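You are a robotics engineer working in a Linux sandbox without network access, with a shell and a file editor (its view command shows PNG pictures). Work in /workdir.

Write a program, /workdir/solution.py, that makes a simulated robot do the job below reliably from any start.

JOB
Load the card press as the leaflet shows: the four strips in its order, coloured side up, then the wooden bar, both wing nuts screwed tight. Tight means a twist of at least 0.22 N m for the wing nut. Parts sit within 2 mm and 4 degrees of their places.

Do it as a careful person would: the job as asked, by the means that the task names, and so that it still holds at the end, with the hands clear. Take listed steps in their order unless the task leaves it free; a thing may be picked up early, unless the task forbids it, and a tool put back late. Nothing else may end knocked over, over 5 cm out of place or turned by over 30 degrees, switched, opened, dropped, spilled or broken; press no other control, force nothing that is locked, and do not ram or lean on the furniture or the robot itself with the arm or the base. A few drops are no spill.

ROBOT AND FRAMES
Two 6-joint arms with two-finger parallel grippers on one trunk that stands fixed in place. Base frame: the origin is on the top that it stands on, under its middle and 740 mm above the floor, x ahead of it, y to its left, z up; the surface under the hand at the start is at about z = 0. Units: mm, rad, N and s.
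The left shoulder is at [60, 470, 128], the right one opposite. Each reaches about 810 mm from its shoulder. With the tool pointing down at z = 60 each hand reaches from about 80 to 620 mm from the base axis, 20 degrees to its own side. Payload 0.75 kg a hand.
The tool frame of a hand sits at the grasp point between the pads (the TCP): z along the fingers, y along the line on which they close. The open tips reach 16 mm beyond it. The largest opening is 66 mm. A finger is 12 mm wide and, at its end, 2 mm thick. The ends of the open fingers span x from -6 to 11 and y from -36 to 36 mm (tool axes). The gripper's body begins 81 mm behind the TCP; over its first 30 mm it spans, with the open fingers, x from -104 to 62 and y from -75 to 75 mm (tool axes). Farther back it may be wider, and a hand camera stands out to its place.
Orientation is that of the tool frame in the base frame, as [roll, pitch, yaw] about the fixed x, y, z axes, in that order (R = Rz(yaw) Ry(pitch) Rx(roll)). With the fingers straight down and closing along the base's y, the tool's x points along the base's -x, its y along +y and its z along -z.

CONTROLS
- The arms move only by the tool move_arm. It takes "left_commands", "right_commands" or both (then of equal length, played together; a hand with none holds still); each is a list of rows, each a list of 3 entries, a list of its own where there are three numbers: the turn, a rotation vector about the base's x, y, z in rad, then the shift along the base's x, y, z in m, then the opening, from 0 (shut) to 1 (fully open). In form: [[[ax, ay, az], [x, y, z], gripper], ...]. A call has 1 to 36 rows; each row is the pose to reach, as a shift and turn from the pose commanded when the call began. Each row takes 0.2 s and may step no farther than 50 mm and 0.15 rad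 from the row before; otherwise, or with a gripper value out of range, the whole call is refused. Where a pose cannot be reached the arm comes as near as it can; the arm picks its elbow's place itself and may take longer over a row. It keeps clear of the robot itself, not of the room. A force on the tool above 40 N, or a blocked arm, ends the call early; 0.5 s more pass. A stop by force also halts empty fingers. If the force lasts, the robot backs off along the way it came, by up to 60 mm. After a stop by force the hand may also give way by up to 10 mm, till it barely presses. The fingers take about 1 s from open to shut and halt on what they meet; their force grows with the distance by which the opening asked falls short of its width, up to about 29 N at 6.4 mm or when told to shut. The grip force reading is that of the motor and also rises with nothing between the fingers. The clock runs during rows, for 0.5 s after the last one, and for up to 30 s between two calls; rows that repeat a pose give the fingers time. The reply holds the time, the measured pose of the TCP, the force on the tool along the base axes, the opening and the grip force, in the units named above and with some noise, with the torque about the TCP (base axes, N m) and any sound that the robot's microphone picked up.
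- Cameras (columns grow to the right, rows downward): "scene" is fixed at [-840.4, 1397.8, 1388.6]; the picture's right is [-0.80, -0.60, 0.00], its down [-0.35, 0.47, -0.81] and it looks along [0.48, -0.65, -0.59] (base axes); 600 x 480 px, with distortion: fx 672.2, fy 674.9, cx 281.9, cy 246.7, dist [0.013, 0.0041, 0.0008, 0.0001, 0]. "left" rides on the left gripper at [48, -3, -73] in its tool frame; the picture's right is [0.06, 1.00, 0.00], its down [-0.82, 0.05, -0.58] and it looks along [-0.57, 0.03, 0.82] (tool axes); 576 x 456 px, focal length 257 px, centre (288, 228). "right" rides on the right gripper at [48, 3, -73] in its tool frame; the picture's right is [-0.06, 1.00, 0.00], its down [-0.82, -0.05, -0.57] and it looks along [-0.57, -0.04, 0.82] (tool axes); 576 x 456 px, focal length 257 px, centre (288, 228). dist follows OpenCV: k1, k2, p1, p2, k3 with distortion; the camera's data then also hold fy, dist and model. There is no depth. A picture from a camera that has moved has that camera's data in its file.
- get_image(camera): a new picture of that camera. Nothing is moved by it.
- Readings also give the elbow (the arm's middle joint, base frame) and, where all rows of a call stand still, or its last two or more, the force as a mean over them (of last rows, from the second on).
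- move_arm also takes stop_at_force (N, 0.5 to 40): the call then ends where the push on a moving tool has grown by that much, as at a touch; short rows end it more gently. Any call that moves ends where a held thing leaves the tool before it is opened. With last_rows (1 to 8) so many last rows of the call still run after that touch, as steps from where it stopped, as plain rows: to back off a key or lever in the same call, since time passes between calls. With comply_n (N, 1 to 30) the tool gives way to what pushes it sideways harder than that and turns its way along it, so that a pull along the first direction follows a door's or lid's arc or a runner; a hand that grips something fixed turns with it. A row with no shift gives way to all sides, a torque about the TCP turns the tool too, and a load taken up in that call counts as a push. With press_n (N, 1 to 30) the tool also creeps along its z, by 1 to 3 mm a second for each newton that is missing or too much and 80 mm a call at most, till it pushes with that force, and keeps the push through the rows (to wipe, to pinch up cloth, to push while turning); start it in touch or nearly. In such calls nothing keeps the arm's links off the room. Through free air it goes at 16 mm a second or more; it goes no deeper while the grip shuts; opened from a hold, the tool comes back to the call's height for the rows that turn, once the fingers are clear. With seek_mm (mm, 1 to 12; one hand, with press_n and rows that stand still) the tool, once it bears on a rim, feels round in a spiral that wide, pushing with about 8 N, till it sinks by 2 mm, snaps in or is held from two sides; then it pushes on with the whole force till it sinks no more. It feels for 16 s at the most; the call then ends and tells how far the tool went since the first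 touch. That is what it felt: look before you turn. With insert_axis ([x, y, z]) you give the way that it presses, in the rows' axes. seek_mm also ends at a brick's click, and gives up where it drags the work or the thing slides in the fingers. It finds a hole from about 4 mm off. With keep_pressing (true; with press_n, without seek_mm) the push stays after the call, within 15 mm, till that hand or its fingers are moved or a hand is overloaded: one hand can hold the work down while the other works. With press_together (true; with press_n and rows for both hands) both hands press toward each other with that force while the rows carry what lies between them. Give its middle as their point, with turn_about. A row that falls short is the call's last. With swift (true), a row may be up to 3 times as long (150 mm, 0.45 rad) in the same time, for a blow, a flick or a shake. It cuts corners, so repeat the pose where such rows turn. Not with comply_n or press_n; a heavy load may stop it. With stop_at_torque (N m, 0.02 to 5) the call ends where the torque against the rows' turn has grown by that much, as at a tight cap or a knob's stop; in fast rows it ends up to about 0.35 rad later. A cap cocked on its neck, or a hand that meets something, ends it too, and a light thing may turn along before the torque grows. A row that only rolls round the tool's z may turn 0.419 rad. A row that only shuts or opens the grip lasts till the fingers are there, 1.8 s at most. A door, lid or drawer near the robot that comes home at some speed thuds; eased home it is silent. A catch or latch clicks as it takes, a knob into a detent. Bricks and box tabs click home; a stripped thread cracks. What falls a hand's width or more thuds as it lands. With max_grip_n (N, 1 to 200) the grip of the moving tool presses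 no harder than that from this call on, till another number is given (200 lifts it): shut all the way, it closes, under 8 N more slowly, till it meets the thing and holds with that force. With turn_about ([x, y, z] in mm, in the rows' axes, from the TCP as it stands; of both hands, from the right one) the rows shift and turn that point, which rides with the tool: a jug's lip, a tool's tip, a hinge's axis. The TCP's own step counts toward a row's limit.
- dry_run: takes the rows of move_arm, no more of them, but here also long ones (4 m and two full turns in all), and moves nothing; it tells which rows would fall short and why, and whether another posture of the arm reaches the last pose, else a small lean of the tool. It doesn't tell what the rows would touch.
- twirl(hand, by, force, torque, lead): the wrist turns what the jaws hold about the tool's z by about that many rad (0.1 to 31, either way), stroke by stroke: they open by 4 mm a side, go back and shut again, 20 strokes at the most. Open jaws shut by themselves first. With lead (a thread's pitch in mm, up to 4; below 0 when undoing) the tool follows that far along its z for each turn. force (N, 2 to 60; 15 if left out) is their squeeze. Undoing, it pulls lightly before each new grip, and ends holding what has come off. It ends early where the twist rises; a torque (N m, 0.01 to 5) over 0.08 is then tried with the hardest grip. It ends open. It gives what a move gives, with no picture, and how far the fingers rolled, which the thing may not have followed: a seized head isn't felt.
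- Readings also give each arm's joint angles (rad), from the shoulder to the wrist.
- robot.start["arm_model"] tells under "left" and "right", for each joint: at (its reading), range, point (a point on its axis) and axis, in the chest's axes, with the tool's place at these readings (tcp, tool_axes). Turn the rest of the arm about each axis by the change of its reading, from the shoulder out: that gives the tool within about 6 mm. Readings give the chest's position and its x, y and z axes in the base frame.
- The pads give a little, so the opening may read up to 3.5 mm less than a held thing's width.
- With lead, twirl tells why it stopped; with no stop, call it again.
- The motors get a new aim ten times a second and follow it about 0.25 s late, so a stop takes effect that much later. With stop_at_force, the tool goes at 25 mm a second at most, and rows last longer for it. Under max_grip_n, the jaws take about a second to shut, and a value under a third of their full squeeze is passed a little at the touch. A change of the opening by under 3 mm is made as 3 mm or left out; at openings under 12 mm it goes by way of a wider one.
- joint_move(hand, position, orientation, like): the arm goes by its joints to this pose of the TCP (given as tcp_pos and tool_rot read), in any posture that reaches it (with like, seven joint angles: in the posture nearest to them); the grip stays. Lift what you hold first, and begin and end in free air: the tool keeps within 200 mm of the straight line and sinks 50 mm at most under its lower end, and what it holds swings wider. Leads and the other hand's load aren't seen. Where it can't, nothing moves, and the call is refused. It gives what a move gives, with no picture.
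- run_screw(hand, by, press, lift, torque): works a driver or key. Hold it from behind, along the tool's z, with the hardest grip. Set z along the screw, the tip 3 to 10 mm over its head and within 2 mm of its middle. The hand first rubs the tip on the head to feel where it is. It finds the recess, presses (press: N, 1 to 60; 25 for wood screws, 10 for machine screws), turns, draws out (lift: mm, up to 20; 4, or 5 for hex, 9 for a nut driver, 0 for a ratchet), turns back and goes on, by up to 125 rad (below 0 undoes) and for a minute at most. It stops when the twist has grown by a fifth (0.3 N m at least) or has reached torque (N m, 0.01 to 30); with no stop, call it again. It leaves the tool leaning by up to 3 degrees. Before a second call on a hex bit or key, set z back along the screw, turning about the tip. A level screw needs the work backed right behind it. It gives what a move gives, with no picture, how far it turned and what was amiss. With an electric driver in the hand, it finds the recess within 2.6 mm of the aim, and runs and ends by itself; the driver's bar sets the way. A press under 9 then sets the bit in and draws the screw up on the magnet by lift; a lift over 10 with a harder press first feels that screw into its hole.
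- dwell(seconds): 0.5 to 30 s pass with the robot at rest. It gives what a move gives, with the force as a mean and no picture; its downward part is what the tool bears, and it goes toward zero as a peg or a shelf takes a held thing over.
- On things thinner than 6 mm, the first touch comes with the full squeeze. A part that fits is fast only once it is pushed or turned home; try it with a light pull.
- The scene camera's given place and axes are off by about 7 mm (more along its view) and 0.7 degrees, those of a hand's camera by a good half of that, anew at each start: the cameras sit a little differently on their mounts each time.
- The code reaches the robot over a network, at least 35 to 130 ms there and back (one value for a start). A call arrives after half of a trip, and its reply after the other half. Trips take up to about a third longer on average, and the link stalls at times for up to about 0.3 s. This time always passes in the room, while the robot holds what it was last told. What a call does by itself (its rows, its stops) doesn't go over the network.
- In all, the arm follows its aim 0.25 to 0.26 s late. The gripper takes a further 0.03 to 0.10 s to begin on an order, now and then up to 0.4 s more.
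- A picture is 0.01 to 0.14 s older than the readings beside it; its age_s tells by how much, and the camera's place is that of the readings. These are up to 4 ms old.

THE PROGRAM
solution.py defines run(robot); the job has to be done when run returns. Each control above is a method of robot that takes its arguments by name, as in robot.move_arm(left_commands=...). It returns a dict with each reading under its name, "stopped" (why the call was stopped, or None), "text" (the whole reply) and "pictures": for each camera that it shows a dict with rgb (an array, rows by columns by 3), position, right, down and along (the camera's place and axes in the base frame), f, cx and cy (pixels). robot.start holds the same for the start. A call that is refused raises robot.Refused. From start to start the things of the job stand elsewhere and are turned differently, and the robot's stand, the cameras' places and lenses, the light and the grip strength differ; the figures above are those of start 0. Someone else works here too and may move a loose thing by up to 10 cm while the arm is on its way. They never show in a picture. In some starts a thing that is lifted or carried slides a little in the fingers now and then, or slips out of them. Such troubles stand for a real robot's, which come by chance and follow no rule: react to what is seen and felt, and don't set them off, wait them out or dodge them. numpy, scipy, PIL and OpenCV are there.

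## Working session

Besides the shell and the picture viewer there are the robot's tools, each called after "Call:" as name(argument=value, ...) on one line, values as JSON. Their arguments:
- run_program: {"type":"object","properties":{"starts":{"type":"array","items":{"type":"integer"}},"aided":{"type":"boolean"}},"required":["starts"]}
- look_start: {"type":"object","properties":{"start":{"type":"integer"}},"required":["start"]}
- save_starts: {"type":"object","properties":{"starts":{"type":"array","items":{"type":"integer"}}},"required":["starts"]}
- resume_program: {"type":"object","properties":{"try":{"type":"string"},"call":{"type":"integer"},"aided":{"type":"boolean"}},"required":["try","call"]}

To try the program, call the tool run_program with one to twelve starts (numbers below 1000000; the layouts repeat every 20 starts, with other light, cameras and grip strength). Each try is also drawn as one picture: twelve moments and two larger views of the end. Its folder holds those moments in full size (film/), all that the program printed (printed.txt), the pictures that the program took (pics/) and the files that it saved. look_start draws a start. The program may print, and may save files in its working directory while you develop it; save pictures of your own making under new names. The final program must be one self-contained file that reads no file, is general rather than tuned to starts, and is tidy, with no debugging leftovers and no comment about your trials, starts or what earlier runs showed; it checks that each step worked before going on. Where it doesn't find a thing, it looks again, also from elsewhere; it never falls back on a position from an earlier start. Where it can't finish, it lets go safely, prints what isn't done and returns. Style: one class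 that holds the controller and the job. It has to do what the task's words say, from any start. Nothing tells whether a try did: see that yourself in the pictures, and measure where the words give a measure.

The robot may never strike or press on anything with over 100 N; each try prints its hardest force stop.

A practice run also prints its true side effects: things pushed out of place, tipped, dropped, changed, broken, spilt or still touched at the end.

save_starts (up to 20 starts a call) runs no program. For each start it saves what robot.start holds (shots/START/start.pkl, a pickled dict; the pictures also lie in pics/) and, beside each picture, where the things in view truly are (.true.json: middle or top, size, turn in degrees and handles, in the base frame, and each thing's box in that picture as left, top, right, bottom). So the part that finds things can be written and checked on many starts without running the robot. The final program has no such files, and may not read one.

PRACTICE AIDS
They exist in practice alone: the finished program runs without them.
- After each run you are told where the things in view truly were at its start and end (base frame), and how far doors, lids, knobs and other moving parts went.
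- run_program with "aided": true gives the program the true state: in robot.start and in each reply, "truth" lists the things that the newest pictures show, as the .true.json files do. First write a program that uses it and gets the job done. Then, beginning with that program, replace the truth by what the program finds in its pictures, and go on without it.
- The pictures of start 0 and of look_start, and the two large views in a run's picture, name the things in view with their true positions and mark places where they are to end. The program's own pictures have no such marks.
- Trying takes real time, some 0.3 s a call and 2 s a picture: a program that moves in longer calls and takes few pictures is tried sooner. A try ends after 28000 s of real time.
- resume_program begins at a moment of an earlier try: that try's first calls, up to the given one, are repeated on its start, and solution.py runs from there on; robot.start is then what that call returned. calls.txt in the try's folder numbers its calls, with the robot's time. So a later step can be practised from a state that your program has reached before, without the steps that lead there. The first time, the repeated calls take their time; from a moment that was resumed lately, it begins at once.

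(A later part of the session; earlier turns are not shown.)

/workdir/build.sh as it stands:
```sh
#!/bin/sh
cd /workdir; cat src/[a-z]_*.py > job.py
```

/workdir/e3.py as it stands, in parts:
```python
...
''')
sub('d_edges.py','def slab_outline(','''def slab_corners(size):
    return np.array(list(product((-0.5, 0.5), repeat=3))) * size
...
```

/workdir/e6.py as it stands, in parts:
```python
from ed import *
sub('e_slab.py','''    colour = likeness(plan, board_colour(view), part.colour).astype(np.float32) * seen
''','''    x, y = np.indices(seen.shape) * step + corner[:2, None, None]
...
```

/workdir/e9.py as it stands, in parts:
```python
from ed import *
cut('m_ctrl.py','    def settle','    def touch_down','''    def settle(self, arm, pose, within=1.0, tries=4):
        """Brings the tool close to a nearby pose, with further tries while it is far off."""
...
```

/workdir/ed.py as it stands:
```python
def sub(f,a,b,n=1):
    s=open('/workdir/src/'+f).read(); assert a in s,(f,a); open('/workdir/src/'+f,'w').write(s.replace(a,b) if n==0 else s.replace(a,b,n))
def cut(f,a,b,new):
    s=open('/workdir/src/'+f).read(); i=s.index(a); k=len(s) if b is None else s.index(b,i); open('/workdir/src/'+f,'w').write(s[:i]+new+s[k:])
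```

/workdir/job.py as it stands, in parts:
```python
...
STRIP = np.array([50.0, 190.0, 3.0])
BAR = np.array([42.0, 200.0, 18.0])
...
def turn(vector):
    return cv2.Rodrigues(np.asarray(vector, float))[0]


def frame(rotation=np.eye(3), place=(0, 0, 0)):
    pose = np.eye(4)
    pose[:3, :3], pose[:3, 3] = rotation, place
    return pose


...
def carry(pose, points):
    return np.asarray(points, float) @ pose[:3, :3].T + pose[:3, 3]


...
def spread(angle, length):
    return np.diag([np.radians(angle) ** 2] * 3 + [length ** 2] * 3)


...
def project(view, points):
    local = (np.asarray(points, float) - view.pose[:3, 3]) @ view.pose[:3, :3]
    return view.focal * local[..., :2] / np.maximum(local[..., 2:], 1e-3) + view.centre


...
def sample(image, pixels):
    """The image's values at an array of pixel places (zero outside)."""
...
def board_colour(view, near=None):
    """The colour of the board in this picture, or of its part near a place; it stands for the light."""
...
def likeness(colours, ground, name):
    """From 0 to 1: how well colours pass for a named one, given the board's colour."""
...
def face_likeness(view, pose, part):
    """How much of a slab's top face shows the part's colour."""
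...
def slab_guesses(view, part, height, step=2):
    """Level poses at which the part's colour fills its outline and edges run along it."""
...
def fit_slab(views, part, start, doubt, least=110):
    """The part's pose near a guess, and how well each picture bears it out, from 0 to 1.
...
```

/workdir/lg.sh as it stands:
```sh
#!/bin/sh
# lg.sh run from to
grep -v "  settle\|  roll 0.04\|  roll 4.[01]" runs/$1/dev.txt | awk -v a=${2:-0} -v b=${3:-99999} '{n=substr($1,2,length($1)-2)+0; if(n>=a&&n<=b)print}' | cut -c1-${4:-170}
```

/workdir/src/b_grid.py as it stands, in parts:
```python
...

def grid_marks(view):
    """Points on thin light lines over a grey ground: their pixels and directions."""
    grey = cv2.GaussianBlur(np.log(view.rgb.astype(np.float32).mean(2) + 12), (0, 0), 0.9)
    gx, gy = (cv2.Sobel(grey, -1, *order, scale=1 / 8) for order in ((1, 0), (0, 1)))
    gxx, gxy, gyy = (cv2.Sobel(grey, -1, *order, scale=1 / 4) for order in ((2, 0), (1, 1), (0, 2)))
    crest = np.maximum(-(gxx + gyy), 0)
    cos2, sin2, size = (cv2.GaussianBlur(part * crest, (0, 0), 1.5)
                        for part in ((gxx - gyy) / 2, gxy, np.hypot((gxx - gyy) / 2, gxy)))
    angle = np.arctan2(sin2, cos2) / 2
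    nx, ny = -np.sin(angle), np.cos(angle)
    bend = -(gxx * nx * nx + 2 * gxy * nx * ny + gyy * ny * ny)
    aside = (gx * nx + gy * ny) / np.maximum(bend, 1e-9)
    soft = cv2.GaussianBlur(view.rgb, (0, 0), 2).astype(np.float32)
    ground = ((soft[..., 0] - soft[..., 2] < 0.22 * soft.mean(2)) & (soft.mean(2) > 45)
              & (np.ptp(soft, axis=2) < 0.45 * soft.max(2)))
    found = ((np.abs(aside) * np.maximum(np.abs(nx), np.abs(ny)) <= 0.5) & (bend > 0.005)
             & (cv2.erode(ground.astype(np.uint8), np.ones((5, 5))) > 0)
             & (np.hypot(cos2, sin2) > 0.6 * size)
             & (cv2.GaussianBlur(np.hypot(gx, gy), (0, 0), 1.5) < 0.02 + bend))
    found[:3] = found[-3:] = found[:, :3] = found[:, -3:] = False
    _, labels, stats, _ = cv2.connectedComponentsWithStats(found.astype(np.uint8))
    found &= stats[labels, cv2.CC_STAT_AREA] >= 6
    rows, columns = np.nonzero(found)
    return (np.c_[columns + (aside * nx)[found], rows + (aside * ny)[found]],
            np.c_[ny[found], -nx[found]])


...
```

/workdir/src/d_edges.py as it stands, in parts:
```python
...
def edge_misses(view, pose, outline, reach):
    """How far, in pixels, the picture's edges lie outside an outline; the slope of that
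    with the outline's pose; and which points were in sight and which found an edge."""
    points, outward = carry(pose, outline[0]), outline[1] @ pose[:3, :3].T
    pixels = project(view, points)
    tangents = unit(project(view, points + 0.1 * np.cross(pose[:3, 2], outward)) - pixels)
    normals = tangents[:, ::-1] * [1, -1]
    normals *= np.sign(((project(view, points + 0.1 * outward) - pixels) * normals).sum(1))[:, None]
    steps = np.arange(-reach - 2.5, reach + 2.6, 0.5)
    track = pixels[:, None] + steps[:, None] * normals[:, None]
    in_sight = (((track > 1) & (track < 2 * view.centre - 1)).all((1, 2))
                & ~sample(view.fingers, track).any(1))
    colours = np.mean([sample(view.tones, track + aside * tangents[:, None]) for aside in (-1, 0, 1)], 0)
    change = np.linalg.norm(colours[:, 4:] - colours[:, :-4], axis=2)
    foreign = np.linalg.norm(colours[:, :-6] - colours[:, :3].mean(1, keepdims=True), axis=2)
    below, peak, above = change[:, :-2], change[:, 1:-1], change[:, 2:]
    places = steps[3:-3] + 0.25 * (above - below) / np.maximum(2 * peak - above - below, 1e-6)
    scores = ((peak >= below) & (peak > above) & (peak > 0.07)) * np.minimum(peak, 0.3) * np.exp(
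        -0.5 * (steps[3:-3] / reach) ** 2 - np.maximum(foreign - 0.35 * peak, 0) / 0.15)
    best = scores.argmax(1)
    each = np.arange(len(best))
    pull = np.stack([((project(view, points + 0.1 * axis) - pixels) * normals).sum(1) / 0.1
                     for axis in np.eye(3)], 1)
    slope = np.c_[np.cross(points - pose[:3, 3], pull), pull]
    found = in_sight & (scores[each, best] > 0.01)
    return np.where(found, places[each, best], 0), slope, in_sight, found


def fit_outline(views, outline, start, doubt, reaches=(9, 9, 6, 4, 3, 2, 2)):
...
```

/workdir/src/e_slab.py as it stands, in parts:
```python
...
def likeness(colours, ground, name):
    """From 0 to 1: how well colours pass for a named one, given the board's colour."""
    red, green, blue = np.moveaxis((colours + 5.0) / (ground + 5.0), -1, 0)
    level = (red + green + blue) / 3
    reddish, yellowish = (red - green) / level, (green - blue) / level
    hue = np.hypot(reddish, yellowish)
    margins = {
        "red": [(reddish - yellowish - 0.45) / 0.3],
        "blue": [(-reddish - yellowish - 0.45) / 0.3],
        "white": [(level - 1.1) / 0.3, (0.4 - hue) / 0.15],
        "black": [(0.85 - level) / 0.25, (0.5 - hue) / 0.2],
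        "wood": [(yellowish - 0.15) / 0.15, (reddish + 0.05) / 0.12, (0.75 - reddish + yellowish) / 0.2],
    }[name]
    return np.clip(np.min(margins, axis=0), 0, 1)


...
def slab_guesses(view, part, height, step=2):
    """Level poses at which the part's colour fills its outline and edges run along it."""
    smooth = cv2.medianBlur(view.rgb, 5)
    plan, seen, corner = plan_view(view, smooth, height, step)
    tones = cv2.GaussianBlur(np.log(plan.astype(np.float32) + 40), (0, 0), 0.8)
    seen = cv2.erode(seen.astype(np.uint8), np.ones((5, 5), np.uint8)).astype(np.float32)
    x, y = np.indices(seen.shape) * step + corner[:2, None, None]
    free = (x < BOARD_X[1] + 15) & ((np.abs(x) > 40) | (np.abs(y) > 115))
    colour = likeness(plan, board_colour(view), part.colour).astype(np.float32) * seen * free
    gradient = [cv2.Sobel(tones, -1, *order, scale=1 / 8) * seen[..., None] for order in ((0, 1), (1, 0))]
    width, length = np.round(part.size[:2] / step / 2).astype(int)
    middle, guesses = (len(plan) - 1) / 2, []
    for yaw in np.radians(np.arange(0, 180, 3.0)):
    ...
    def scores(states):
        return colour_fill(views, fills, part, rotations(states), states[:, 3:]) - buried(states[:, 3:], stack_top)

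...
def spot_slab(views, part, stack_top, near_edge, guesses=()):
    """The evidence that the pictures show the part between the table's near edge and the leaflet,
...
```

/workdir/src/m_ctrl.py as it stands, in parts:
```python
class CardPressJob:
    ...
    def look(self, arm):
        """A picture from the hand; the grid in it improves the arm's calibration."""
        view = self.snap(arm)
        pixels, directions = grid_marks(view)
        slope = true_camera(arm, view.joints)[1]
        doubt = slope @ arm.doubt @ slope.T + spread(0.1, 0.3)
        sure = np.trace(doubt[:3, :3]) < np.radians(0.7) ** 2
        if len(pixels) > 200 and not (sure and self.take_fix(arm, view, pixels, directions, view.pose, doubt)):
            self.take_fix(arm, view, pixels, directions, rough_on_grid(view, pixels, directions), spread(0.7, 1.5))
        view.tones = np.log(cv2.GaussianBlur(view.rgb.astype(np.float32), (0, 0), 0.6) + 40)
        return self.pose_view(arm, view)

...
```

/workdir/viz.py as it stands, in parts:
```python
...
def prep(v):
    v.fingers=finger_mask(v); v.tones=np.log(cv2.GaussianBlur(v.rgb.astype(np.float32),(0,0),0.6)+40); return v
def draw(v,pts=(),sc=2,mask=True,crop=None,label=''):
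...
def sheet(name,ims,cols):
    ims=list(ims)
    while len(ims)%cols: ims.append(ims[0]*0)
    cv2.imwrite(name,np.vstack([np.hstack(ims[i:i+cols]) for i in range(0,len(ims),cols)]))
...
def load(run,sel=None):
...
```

View /workdir/v/a.png

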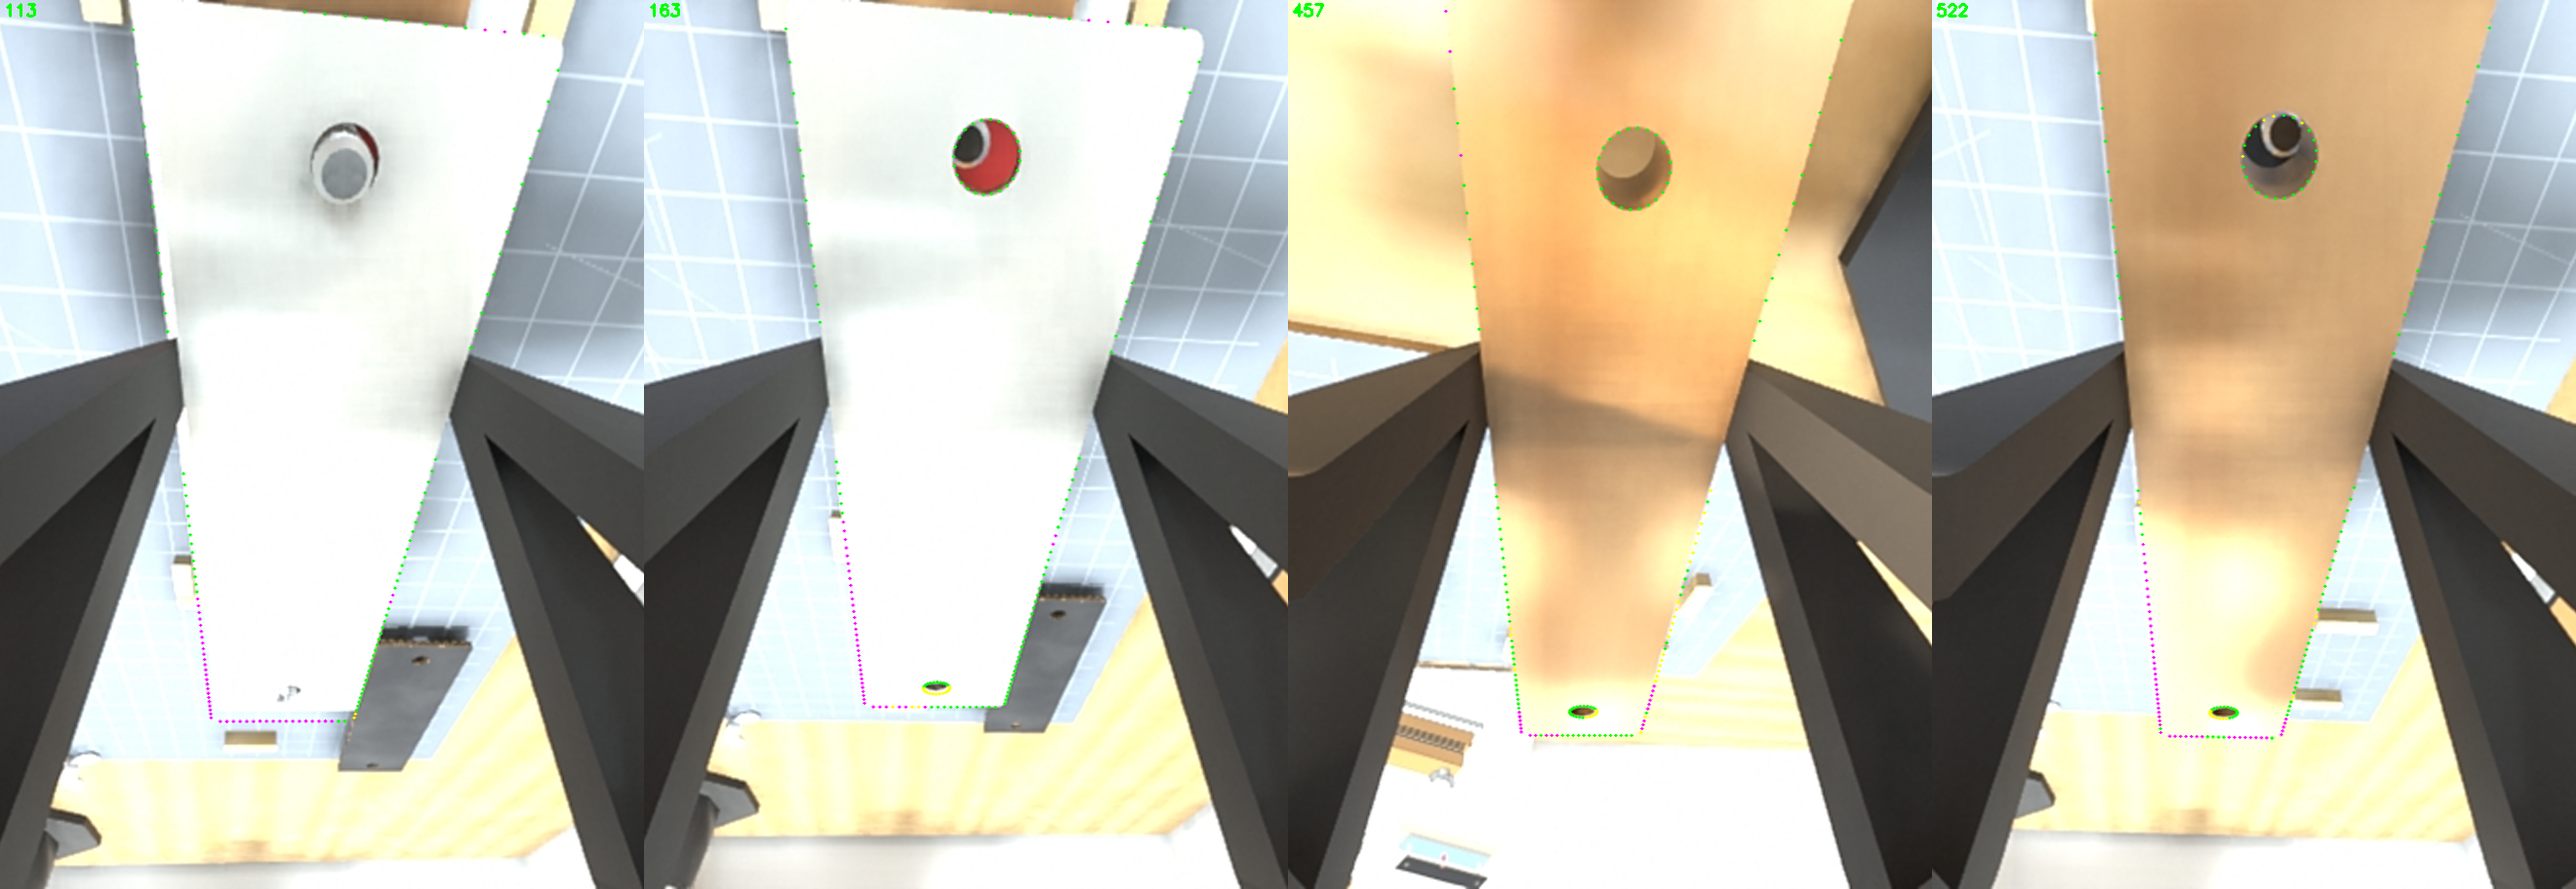

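```bash
cd /workdir; cat > k25.py <<'E'
from viz import *
import job
def tone(rgb,k,p=6):
    v=cv2.GaussianBlur(rgb.astype(np.float32),(0,0),0.6); return np.log(v+40)+k*(v/255)**p
_em=job.edge_misses
def em(view,pose,outline,reach):
    m,s,ins,f=_em(view,pose,outline,reach)
    burnt=sample(view.burnt,project(view,carry(pose,outline[0])))>0
    return m,s,ins&(f|~burnt),f
for run in sys.argv[1:]:
    Fs=pickle.load(open('runs/%s/fits.pkl'%run,'rb'))
    seen=set(); F=[]
    for f in Fs:
        if f['n'] not in seen: seen.add(f['n']); F.append(f)
    V={v.n:v for v in load(run,lambda v:v.n in seen)}
    R=[]
    for f in F:
        v=V[f['n']]; row=[]
        v.burnt=cv2.erode((cv2.blur(v.rgb,(3,3)).min(2)>240).astype(np.uint8),np.ones((3,3),np.uint8))
        for k,ex in ((0,0),(0.5,0),(0.8,0),(0.5,1),(0.8,1)):
            v.tones=tone(v.rgb,k); job.edge_misses=em if ex else _em
            p,sh=fit_slab([v],f['part'],f['start'],f['doubt'])
            if k==0: p0=p
            row+=[sh[0],np.linalg.norm(carry(p,[[0,80,0],[0,-80,0]])-carry(p0,[[0,80,0],[0,-80,0]]),axis=1).max()]
        R.append(row)
        if row[0]<0.8 or row[3]>0.6: print(f['n'],f['who'],f['part'].colour,np.array(row))
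    R=np.array(R); print(run,'mean',R.mean(0),'min',R.min(0)[::2],'max',R.max(0)[1::2])
E
python k25.py 048_start1073 048_start1041 048_start1076
```

```text
57 pick_slab red [0.97 0.   0.97 1.58 0.97 2.15 0.97 1.58 0.97 2.15]
100 pick_slab white [0.87 0.   0.9  1.09 0.94 1.59 0.9  1.09 0.94 1.59]
102 pick_slab white [0.81 0.   0.94 0.76 0.95 0.9  0.94 0.76 0.95 0.9 ]
113 held_slab white [0.65 0.   0.83 3.3  0.85 3.31 0.86 3.3  0.87 3.31]
155 pick_slab white [0.87 0.   0.9  1.28 0.94 1.78 0.9  1.28 0.94 1.78]
163 held_slab white [0.68 0.   0.84 0.39 0.85 0.4  0.88 0.39 0.87 0.4 ]
206 pick_slab white [0.86 0.   0.92 1.39 0.94 1.8  0.92 1.39 0.94 1.8 ]
219 held_slab white [0.66 0.   0.72 3.59 0.75 3.6  0.87 3.59 0.86 3.6 ]
259 pick_slab white [0.86 0.   0.91 1.16 0.94 1.69 0.91 1.16 0.94 1.69]
268 held_slab white [0.69 0.   0.84 0.28 0.83 0.3  0.85 0.28 0.85 0.3 ]
310 pick_slab white [0.84 0.   0.9  0.85 0.95 1.28 0.9  0.85 0.95 1.28]
312 pick_slab white [0.82 0.   0.94 0.71 0.94 0.82 0.94 0.71 0.94 0.82]
324 held_slab white [0.65 0.   0.87 0.37 0.86 0.39 0.89 0.37 0.88 0.39]
349 pick_slab white [0.9  0.   0.94 1.16 0.94 1.71 0.94 1.16 0.94 1.71]
362 held_slab white [0.77 0.   0.84 2.98 0.85 2.99 0.96 2.98 0.96 2.99]
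364 held_slab white [0.58 0.   0.65 0.38 0.64 0.39 0.81 0.38 0.8  0.39]
401 pick_slab blue [0.93 0.   0.94 1.62 0.96 2.28 0.94 1.62 0.96 2.28]
445 stacked black [0.92 0.   0.93 0.77 0.93 1.18 0.93 0.77 0.93 1.18]
451 pick_slab wood [0.92 0.   0.95 0.7  0.96 1.01 0.95 0.7  0.96 1.01]
457 held_slab wood [0.68 0.   0.93 0.53 0.93 0.53 0.93 0.53 0.93 0.53]
520 held_slab wood [0.78 0.   0.91 0.27 0.92 0.29 0.91 0.27 0.92 0.29]
522 held_slab wood [0.59 0.   0.93 0.49 0.94 0.52 0.93 0.49 0.94 0.52]
048_start1073 mean [0.86 0.   0.92 0.62 0.92 0.78 0.93 0.62 0.93 0.78] min [0.58 0.65 0.64 0.81 0.8 ] max [0.   3.59 3.6  3.59 3.6 ]
82 pick_slab white [0.95 0.   1.   0.67 1.   0.94 1.   0.67 1.   0.94]
99 held_slab white [0.77 0.   0.79 0.25 0.79 0.29 0.79 0.25 0.79 0.29]
108 pick_slab blue [1.   0.   1.   0.62 1.   0.87 1.   0.62 1.   0.87]
048_start1041 mean [0.95 0.   0.96 0.21 0.96 0.27 0.96 0.21 0.96 0.27] min [0.77 0.79 0.79 0.79 0.79] max [0.   0.67 0.94 0.67 0.94]
57 pick_slab red [0.95 0.   0.95 0.96 0.95 1.39 0.95 0.96 0.95 1.39]
81 pick_slab white [0.91 0.   1.   0.8  1.   1.02 1.   0.8  1.   1.02]
93 held_slab white [0.98 0.   0.97 0.64 0.97 0.67 0.97 0.64 0.97 0.67]
95 held_slab white [0.85 0.   0.94 0.92 0.95 0.9  0.96 0.92 0.96 0.9 ]
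104 pick_slab blue [0.99 0.   1.   0.7  1.   0.86 1.   0.7  1.   0.86]
048_start1076 mean [0.94 0.   0.96 0.27 0.97 0.34 0.97 0.27 0.97 0.34] min [0.85 0.85 0.86 0.85 0.86] max [0.   0.96 1.39 0.96 1.39]
```

```bash
cd /workdir; cat > k26.py <<'E'
from viz import *
import job
def tone(rgb,k,p=6):
    v=cv2.GaussianBlur(rgb.astype(np.float32),(0,0),0.6); return np.log(v+40)+k*(v/255)**p
for run in sys.argv[1:]:
    Fs=[f for f in pickle.load(open('runs/%s/fits.pkl'%run,'rb')) if f['who']=='pick_slab' and f['part'].colour!='wood']
    V={v.n:v for v in load(run,lambda v:v.n in [f['n'] for f in Fs])}
    for f in Fs[:4]+Fs[-4:]:
        v=V[f['n']]; row=[]
        for k,p in ((0,6),(0.5,6),(0.8,6),(0.8,4),(1.2,3)):
            v.tones=tone(v.rgb,k,p)
            P,sh=fit_slab([v],f['part'],f['start'],f['doubt']); row+=[P[2,3]-19.5]
        print(f['n'],f['part'].colour,np.array(row))
E
python k26.py 048_start1073 048_start1041 048_start1076
```

```text
57 red [ 0.75 -0.37 -0.81  0.01  0.3 ]
60 red [0.54 0.2  0.1  0.31 0.38]
100 white [1.74 0.89 0.51 0.76 0.75]
102 white [0.97 0.42 0.32 0.44 0.47]
401 blue [ 0.68  0.21 -0.1   0.2   0.25]
403 blue [ 0.45  0.13 -0.03  0.12  0.13]
424 black [-0.55 -0.48 -0.45 -0.35 -0.2 ]
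427 black [-0.36 -0.3  -0.27 -0.23 -0.18]
57 red [1.37 1.14 1.   0.87 0.71]
59 red [0.67 0.6  0.55 0.44 0.48]
82 white [ 0.78  0.16 -0.03  0.13  0.13]
84 white [ 0.17 -0.09 -0.17 -0.13 -0.13]
108 blue [ 0.48 -0.05 -0.24 -0.16 -0.17]
110 blue [ 0.37  0.02 -0.07 -0.02 -0.02]
132 black [-0.32 -0.3  -0.34 -0.3  -0.25]
134 black [-0.16 -0.15 -0.15 -0.13 -0.1 ]
57 red [1.12 0.3  0.04 0.24 0.29]
59 red [0.61 0.35 0.24 0.29 0.27]
81 white [1.29 0.62 0.39 0.54 0.54]
83 white [0.6  0.35 0.28 0.32 0.31]
104 blue [ 0.64  0.11 -0.05  0.01  0.  ]
106 blue [0.48 0.19 0.09 0.17 0.16]
130 black [-0.54 -0.5  -0.49 -0.42 -0.34]
133 black [-0.41 -0.39 -0.38 -0.35 -0.33]
```

```bash
cd /workdir; cat > p3.py <<'E'
from ed import *
sub('b_grid.py','''def grid_marks(view):
''','''def stretched(rgb):
    """The picture on a scale that widens the shadows and the highlights, where the camera packs them."""
    levels = rgb.astype(np.float32)
    return np.log(levels + 40) + 0.7 * (levels / 255) ** 5


def grid_marks(view):
''')
sub('m_ctrl.py','''        view.tones = np.log(cv2.GaussianBlur(view.rgb.astype(np.float32), (0, 0), 0.6) + 40)
''','''        view.tones = stretched(cv2.GaussianBlur(view.rgb.astype(np.float32), (0, 0), 0.6))
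''')
sub('e_slab.py','cv2.GaussianBlur(np.log(plan.astype(np.float32) + 40), (0, 0), 0.8)','cv2.GaussianBlur(stretched(plan), (0, 0), 0.8)')
sub('d_edges.py','''    found = in_sight & (scores[each, best] > 0.01)
    return np.where(found, places[each, best], 0), slope, in_sight, found
''','''    found = in_sight & (scores[each, best] > 0.01)
    burnt_out = colours.mean(1).min(1) > stretched(np.array(240))
    return np.where(found, places[each, best], 0), slope, found | in_sight & ~burnt_out, found
''')
E
python p3.py; ./build.sh; sed -i 's/v.tones=np.log(cv2.GaussianBlur(v.rgb.astype(np.float32),(0,0),0.6)+40)/v.tones=stretched(cv2.GaussianBlur(v.rgb.astype(np.float32),(0,0),0.6))/' viz.py
cat > k27.py <<'E'
# spot_slab on the first overviews: right pose? false finds of absent parts (other arm's views)?
from viz import *
import glob,os,time
for d in sys.argv[1:]:
    run=os.path.basename(d)
    V=load(run,lambda v:'survey' in v.kind and v.n<48)
    if len(V)<16: continue
    P=V[0].P; L=[v for v in V if v.arm=='left'][-3:]; R=[v for v in V if v.arm=='right'][-3:]
    T=[t for t in V[0].truth]
    out=[]
    for col,size,own in (('red',STRIP,R),('white',STRIP,L),('blue',STRIP,L),('black',STRIP,R),('wood',BAR,L)):
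        part=SimpleNamespace(name=col,colour=col,size=size)
        e,p=spot_slab(L+R,part,36 if size is STRIP else 35.9,-P[0])
        alltruth=[t for v in V for t in v.truth if ('bar' if col=='wood' else 'strip') in t['name']]
        miss=min(np.linalg.norm(np.array(t['centre'])-P-p[:3,3]) for t in alltruth) if e else -1
        out.append('%s %.2f %.1f'%(col,e,miss)+('' if e==0 or col=='wood' or (np.sign(p[1,3])>0)==(own is L) else ' WRONG'))
    print(run,' | '.join(out),flush=True)
E
(timeout 560 python k27.py runs/048* runs/041_start5[789] > v/o1.txt 2>&1 &  timeout 560 python k27.py runs/038* > v/o2.txt 2>&1; wait); cat v/o1.txt v/o2.txt
```

```text
048_start1041 red 1.90 0.5 | white 2.34 1.3 | blue 2.27 1.2 | black 1.77 1.4 | wood 2.40 0.3
048_start1073 red 2.02 1.5 | white 0.00 -1.0 | blue 1.12 0.7 | black 1.28 2.7 | wood 0.00 -1.0
048_start1076 red 2.07 0.8 | white 1.90 0.8 | blue 1.92 0.9 | black 1.35 1.5 | wood 1.74 0.1
041_start57 red 1.96 0.3 | white 0.99 0.4 | blue 1.89 0.4 | black 1.77 1.1 | wood 1.59 0.7
041_start58 red 2.12 0.5 | white 2.31 1.2 | blue 1.92 0.8 | black 1.64 1.6 | wood 2.16 0.9
041_start59 red 2.16 0.5 | white 1.61 1.1 | blue 2.02 0.9 | black 1.86 1.3 | wood 1.72 0.6
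038_start47 red 2.25 0.8 | white 1.96 0.9 | blue 2.02 0.9 | black 2.06 1.4 | wood 1.09 0.2
038_start48 red 2.22 0.7 | white 2.32 0.7 | blue 2.07 0.6 | black 1.96 0.8 | wood 1.92 0.8
038_start49 red 2.02 0.4 | white 2.42 0.9 | blue 2.21 1.0 | black 1.60 1.3 | wood 1.53 0.7
038_start50 red 2.19 0.3 | white 2.38 0.8 | blue 2.14 0.5 | black 1.79 1.0 | wood 1.71 0.2
038_start51 red 2.05 0.6 | white 2.12 0.9 | blue 1.86 0.7 | black 1.62 1.2 | wood 1.42 0.3
038_start52 red 1.97 0.4 | white 2.17 0.9 | blue 2.18 0.8 | black 1.56 1.7 | wood 2.62 0.6
038_start53 red 2.36 0.4 | white 2.06 0.6 | blue 1.61 0.5 | black 2.21 1.6 | wood 1.10 0.8
038_start54 red 2.17 0.4 | white 1.49 0.7 | blue 2.10 0.4 | black 1.94 0.8 | wood 2.13 0.2
038_start55 red 2.17 0.4 | white 2.37 0.5 | blue 2.06 0.5 | black 1.61 1.1 | wood 2.22 0.1
038_start56 red 2.06 0.6 | white 1.65 0.7 | blue 2.17 0.7 | black 1.84 1.5 | wood 1.24 0.2
```

```bash
cd /workdir; cat > k28.py <<'E'
from viz import *
V=load('048_start1073',lambda v:'survey' in v.kind and v.n<48 and v.arm=='left')[-4:]
ims=[];lk=[]
for v in V:
    ims.append(draw(v,sc=1,mask=False)); g=board_colour(v)
    a=[likeness(cv2.medianBlur(v.rgb,5),g,c) for c in ('white','wood','blue')]
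    lk.append((np.dstack([a[2],a[0],a[1]])*255).astype(np.uint8))
    for col,size,T in (('white',STRIP,frame(place=[75,240,19.5])),('wood',BAR,frame(turn(np.radians(4)*-Y)@turn(np.radians(98)*Z),[-198,183,15]))):
        part=SimpleNamespace(name=col,colour=col,size=size)
        p,sh=fit_slab([v],part,T,spread(5,5),170)
        G=[g for h in (21,26) for g in slab_guesses(v,part,h)]
        print(v.n,col,g,sh,'like %.2f'%face_likeness(v,p,part),min([np.linalg.norm(x[:3,3]-T[:3,3]).round() for x in G],default=-1))
sheet('v/a.png',ims+lk,4)
E
python k28.py
```

```text
15 white [218. 234. 244.] [0.54] like 0.05 -1
15 wood [218. 234. 244.] [0.84] like 0.32 315.0
17 white [226.5 245.  253. ] [0.61] like 0.00 -1
17 wood [226.5 245.  253. ] [0.74] like 0.29 19.0
19 white [239. 254. 255.] [0.88] like 0.00 -1
19 wood [239. 254. 255.] [0.77] like 0.02 246.0
21 white [227. 244. 252.] [0.93] like 0.14 -1
21 wood [227. 244. 252.] [0.] like 0.56 383.0
```

View /workdir/v/a.png

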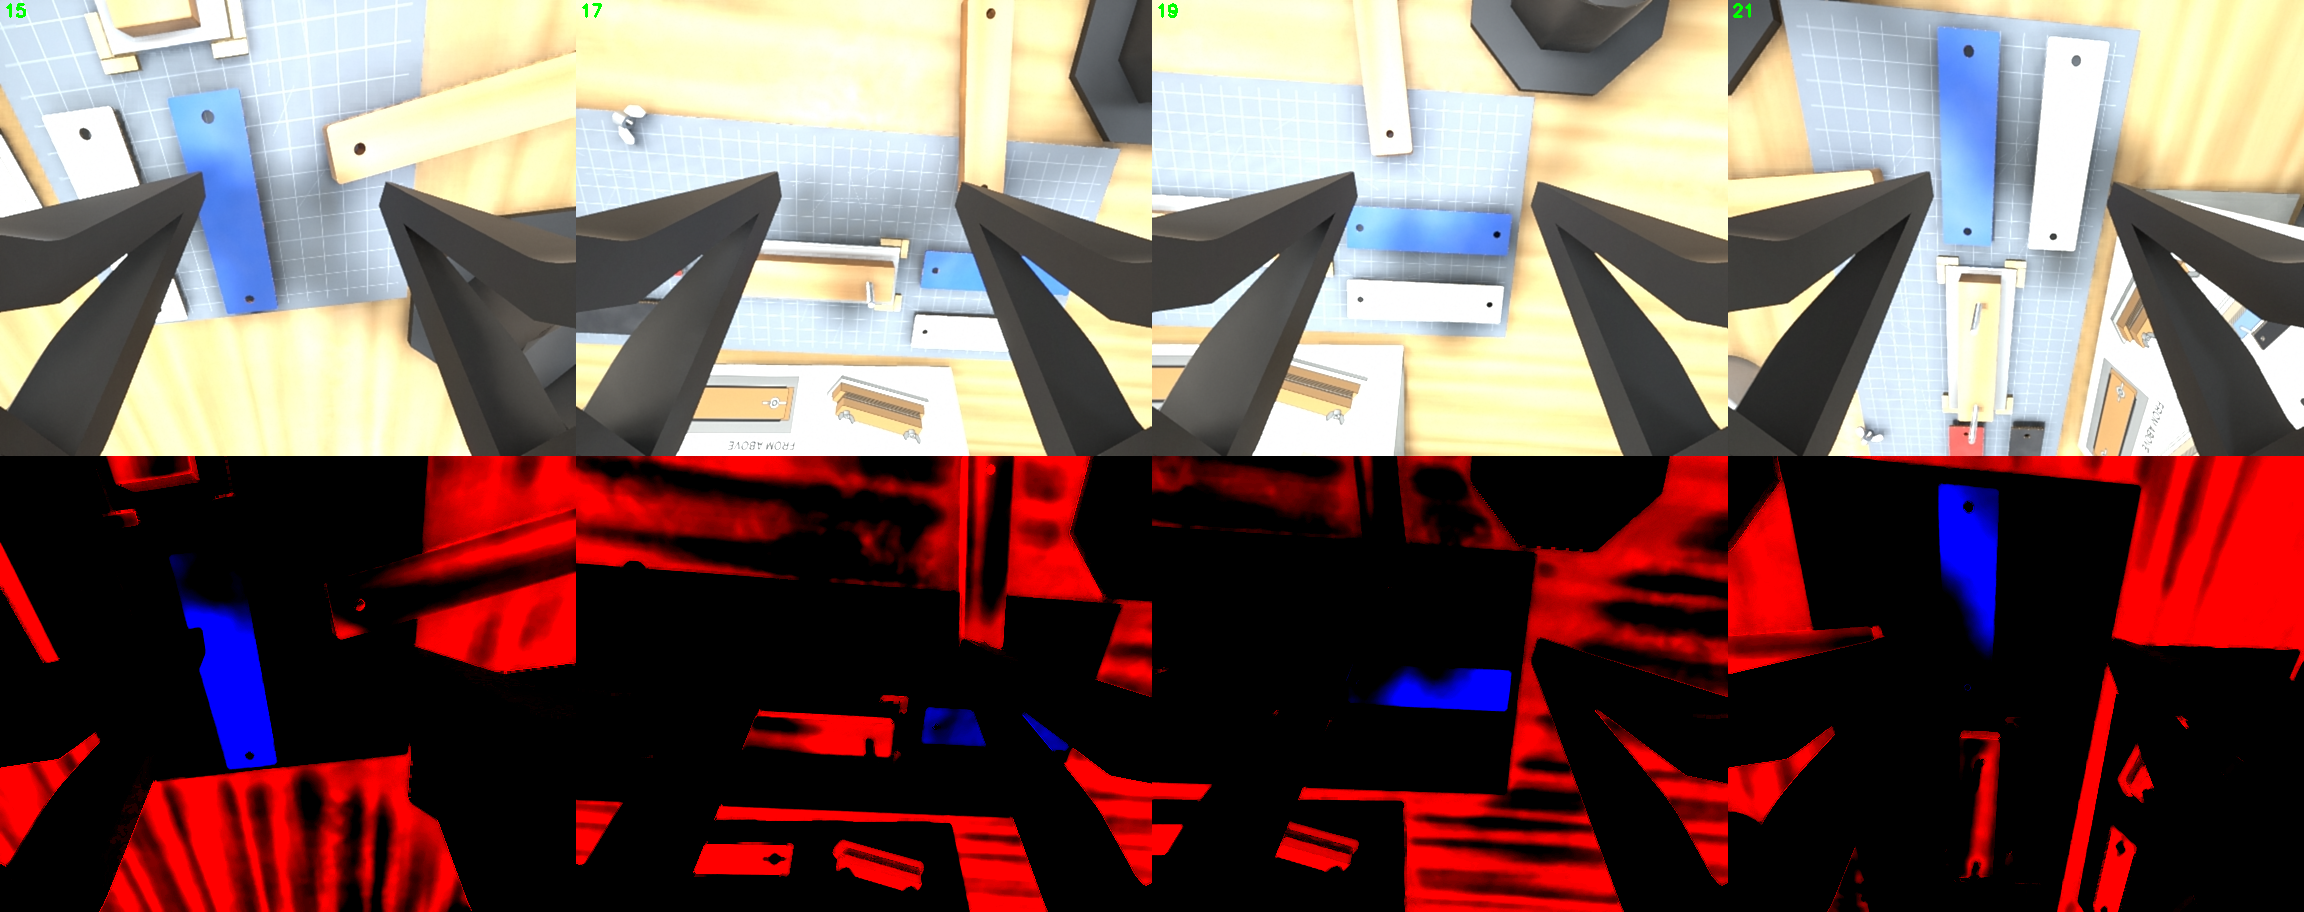

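```bash
cd /workdir; cat > p3.py <<'E'
from ed import *
sub('e_slab.py','''    return np.clip(np.min(margins, axis=0), 0, 1)
''','''    glare = {"white": colours.min(-1), "wood": colours[..., 0]}.get(name, 0)
    return np.clip(np.maximum(np.min(margins, axis=0), (glare - 240.0) / 12), 0, 1)
''')
sub('e_slab.py','''given the board's colour."""''','''given the board's colour.

    Glare passes for either of the pale ones."""''')
E
python p3.py; ./build.sh; (timeout 560 python k27.py runs/048* runs/041_start5[789] > v/o1.txt 2>&1 &  timeout 560 python k27.py runs/038_start4* runs/041_start6[02] > v/o2.txt 2>&1; wait); cat v/o1.txt v/o2.txt; ./lg.sh 047_start1073 2>/dev/null | head -1; cat d6.py d3.py
```

```text
048_start1041 red 1.90 0.5 | white 2.34 1.3 | blue 2.27 1.2 | black 1.77 1.4 | wood 2.80 0.3
048_start1073 red 2.02 1.5 | white 1.85 0.7 | blue 1.12 0.7 | black 1.28 2.7 | wood 1.07 0.9
048_start1076 red 2.07 0.8 | white 1.90 0.8 | blue 1.92 0.9 | black 1.35 1.5 | wood 1.74 0.1
041_start57 red 1.96 0.3 | white 0.99 0.4 | blue 1.89 0.4 | black 1.77 1.1 | wood 1.80 0.7
041_start58 red 2.12 0.5 | white 2.31 1.2 | blue 1.92 0.8 | black 1.64 1.6 | wood 2.35 0.8
041_start59 red 2.16 0.5 | white 1.61 1.1 | blue 2.02 0.9 | black 1.86 1.3 | wood 1.72 0.6
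038_start47 red 2.25 0.8 | white 1.96 0.9 | blue 2.02 0.9 | black 2.06 1.4 | wood 1.56 0.2
038_start48 red 2.22 0.7 | white 2.32 0.7 | blue 2.07 0.6 | black 1.96 0.8 | wood 1.92 0.8
038_start49 red 2.02 0.4 | white 2.42 0.9 | blue 2.21 1.0 | black 1.60 1.3 | wood 1.53 0.7
041_start60 red 1.68 0.4 | white 1.77 0.9 | blue 2.04 0.7 | black 1.54 1.7 | wood 2.13 0.8
041_start62 red 2.27 0.8 | white 2.33 1.0 | blue 2.23 0.8 | black 2.05 1.8 | wood 1.30 0.4
import sys,os; sys.path.insert(0,'/workdir')
from dev import *
def run(robot):
    j=Dev(robot,'/workdir/runs/'+open('/workdir/resume.txt').read().strip()+'.pkl')
    try:
        j.free_hands()
        for arm in (j.right,j.left)[int(j.right.threaded):]: j.insist(j.fasten,arm)
        j.say('ALL FASTENED')
    except RuntimeError as e: j.say('GAVE UP',e)
    finally: j.dump()
import sys,os; sys.path.insert(0,'/workdir')
from dev import *
STATE={32:'030_start32/state_146',33:'030_start33/state_148'}
def run(robot):
    k=int(os.getcwd().split('start')[-1])
    j=Dev(robot,'/workdir/runs/%s.pkl'%STATE[k])
    try:
        j.free_hands()
        j.insist(j.load_slab,SimpleNamespace(name='white',colour='white',size=STRIP,squeeze=9,sought=True))
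        j.say('ALL STACKED')
    except RuntimeError as e: j.say('GAVE UP',e)
    finally: j.dump()
```

Call:
run_program(starts=[1073,1027,1031], aided=true)

```text
start 1073: the program ran to its end; ended at 1164 s after 451 calls; force stops 0; side effects: none; picture: runs/049_start1073/film.png
truly, at the start (base frame, mm): card strip middle [324.0, -145.0, 20.0], turned -90.0 degrees; card strip middle [414.0, 335.0, 20.0], turned -90.0 degrees; card strip middle [324.0, 335.0, 20.0], turned -90.0 degrees; card strip middle [414.0, -145.0, 20.0], turned -90.0 degrees; press bar middle [141.0, 278.0, 15.0], turned 8.0 degrees; wing nut middle [180.0, -80.0, 16.0], turned 151.0 degrees; wing nut middle [195.0, -251.0, 16.0], turned 62.0 degrees; card press middle [339.0, 95.0, 43.0], turned -90.0 degrees; press board middle [319.0, 95.0, 9.0], turned -90.0 degrees; leaflet middle [591.0, 101.0, 133.0], turned -88.0 degrees
truly, at the end (base frame, mm): card strip middle [339.0, 95.0, 38.0], turned -90.0 degrees; card strip middle [340.0, 95.0, 41.0], turned -90.0 degrees; card strip middle [340.0, 96.0, 44.0], turned -90.0 degrees; card strip middle [340.0, 95.0, 47.0], turned -91.0 degrees; press bar middle [60.0, 314.0, 9.0], turned 4.0 degrees; wing nut middle [182.0, -81.0, 16.0], turned 151.0 degrees; wing nut middle [196.0, -249.0, 16.0], turned 62.0 degrees; card press middle [340.0, 95.0, 43.0], turned -90.0 degrees; press board middle [320.0, 95.0, 9.0], turned -90.0 degrees; leaflet middle [591.0, 101.0, 133.0], turned -88.0 degrees
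Trying again: the red strip would not go over the studs
Trying again: the bar is not where it was seen
Trying again: the bar had to be moved to where the fingers get round it
Trying again: the bar had to be moved to where the fingers get round it
Trying again: the bar had to be moved to where the fingers get round it
Trying again: the bar had to be moved to where the fingers get round it
Trying again: the bar had to be moved to where the fingers get round it
cut short

start 1027: the program ran to its end; ended at 1205 s after 492 calls; force stops 0; side effects: none; picture: runs/049_start1027/film.png
truly, at the start (base frame, mm): card strip middle [324.0, -245.0, 20.0], turned -90.0 degrees; card strip middle [414.0, 235.0, 20.0], turned -90.0 degrees; card strip middle [324.0, 235.0, 20.0], turned -90.0 degrees; card strip middle [414.0, -245.0, 20.0], turned -90.0 degrees; press bar middle [200.0, 235.0, 17.0], turned -56.0 degrees; wing nut middle [211.0, -173.0, 16.0], turned 36.0 degrees; wing nut middle [99.0, -285.0, 8.0], turned 35.0 degrees; card press middle [339.0, -5.0, 43.0], turned -90.0 degrees; press board middle [319.0, -5.0, 9.0], turned -90.0 degrees; leaflet middle [595.0, -29.0, 133.0], turned -89.0 degrees
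truly, at the end (base frame, mm): card strip middle [339.0, -5.0, 37.0], turned -90.0 degrees; card strip middle [339.0, -5.0, 40.0], turned -90.0 degrees; card strip middle [339.0, -5.0, 43.0], turned -90.0 degrees; card strip middle [339.0, -4.0, 46.0], turned -90.0 degrees; press bar middle [340.0, -5.0, 57.0], turned -90.0 degrees; wing nut middle [339.0, -85.0, 76.0], turned -5.0 degrees; wing nut middle [339.0, 75.0, 76.0], turned -136.0 degrees
Trying again: the right hand was stopped in row 5 (right hand): the held thing left the tool; the commanded pose is now the measured one
Done: red, white, blue, black, the bar and both wing nuts.

start 1031: the program ran to its end; ended at 1221 s after 506 calls; force stops 0; side effects: none; picture: runs/049_start1031/film.png
truly, at the start (base frame, mm): card strip middle [374.0, -195.0, 20.0], turned -90.0 degrees; card strip middle [464.0, 285.0, 20.0], turned -90.0 degrees; card strip middle [374.0, 285.0, 20.0], turned -90.0 degrees; card strip middle [464.0, -195.0, 20.0], turned -90.0 degrees; press bar middle [235.0, 309.0, 17.0], turned -74.0 degrees; wing nut middle [248.0, -188.0, 16.0], turned 144.0 degrees; wing nut middle [206.0, -327.0, 8.0], turned -170.0 degrees; card press middle [389.0, 45.0, 43.0], turned -90.0 degrees; press board middle [369.0, 45.0, 9.0], turned -90.0 degrees; leaflet middle [641.0, 55.0, 133.0], turned -88.0 degrees
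truly, at the end (base frame, mm): card strip middle [388.0, 45.0, 37.0], turned -90.0 degrees; card strip middle [389.0, 45.0, 40.0], turned -90.0 degrees; card strip middle [389.0, 45.0, 43.0], turned -90.0 degrees; card strip middle [390.0, 46.0, 46.0], turned -90.0 degrees; press bar middle [390.0, 46.0, 57.0], turned -90.0 degrees; wing nut middle [389.0, -34.0, 76.0], turned -21.0 degrees; wing nut middle [389.0, 126.0, 76.0], turned -134.0 degrees
Done: red, white, blue, black, the bar and both wing nuts.
```

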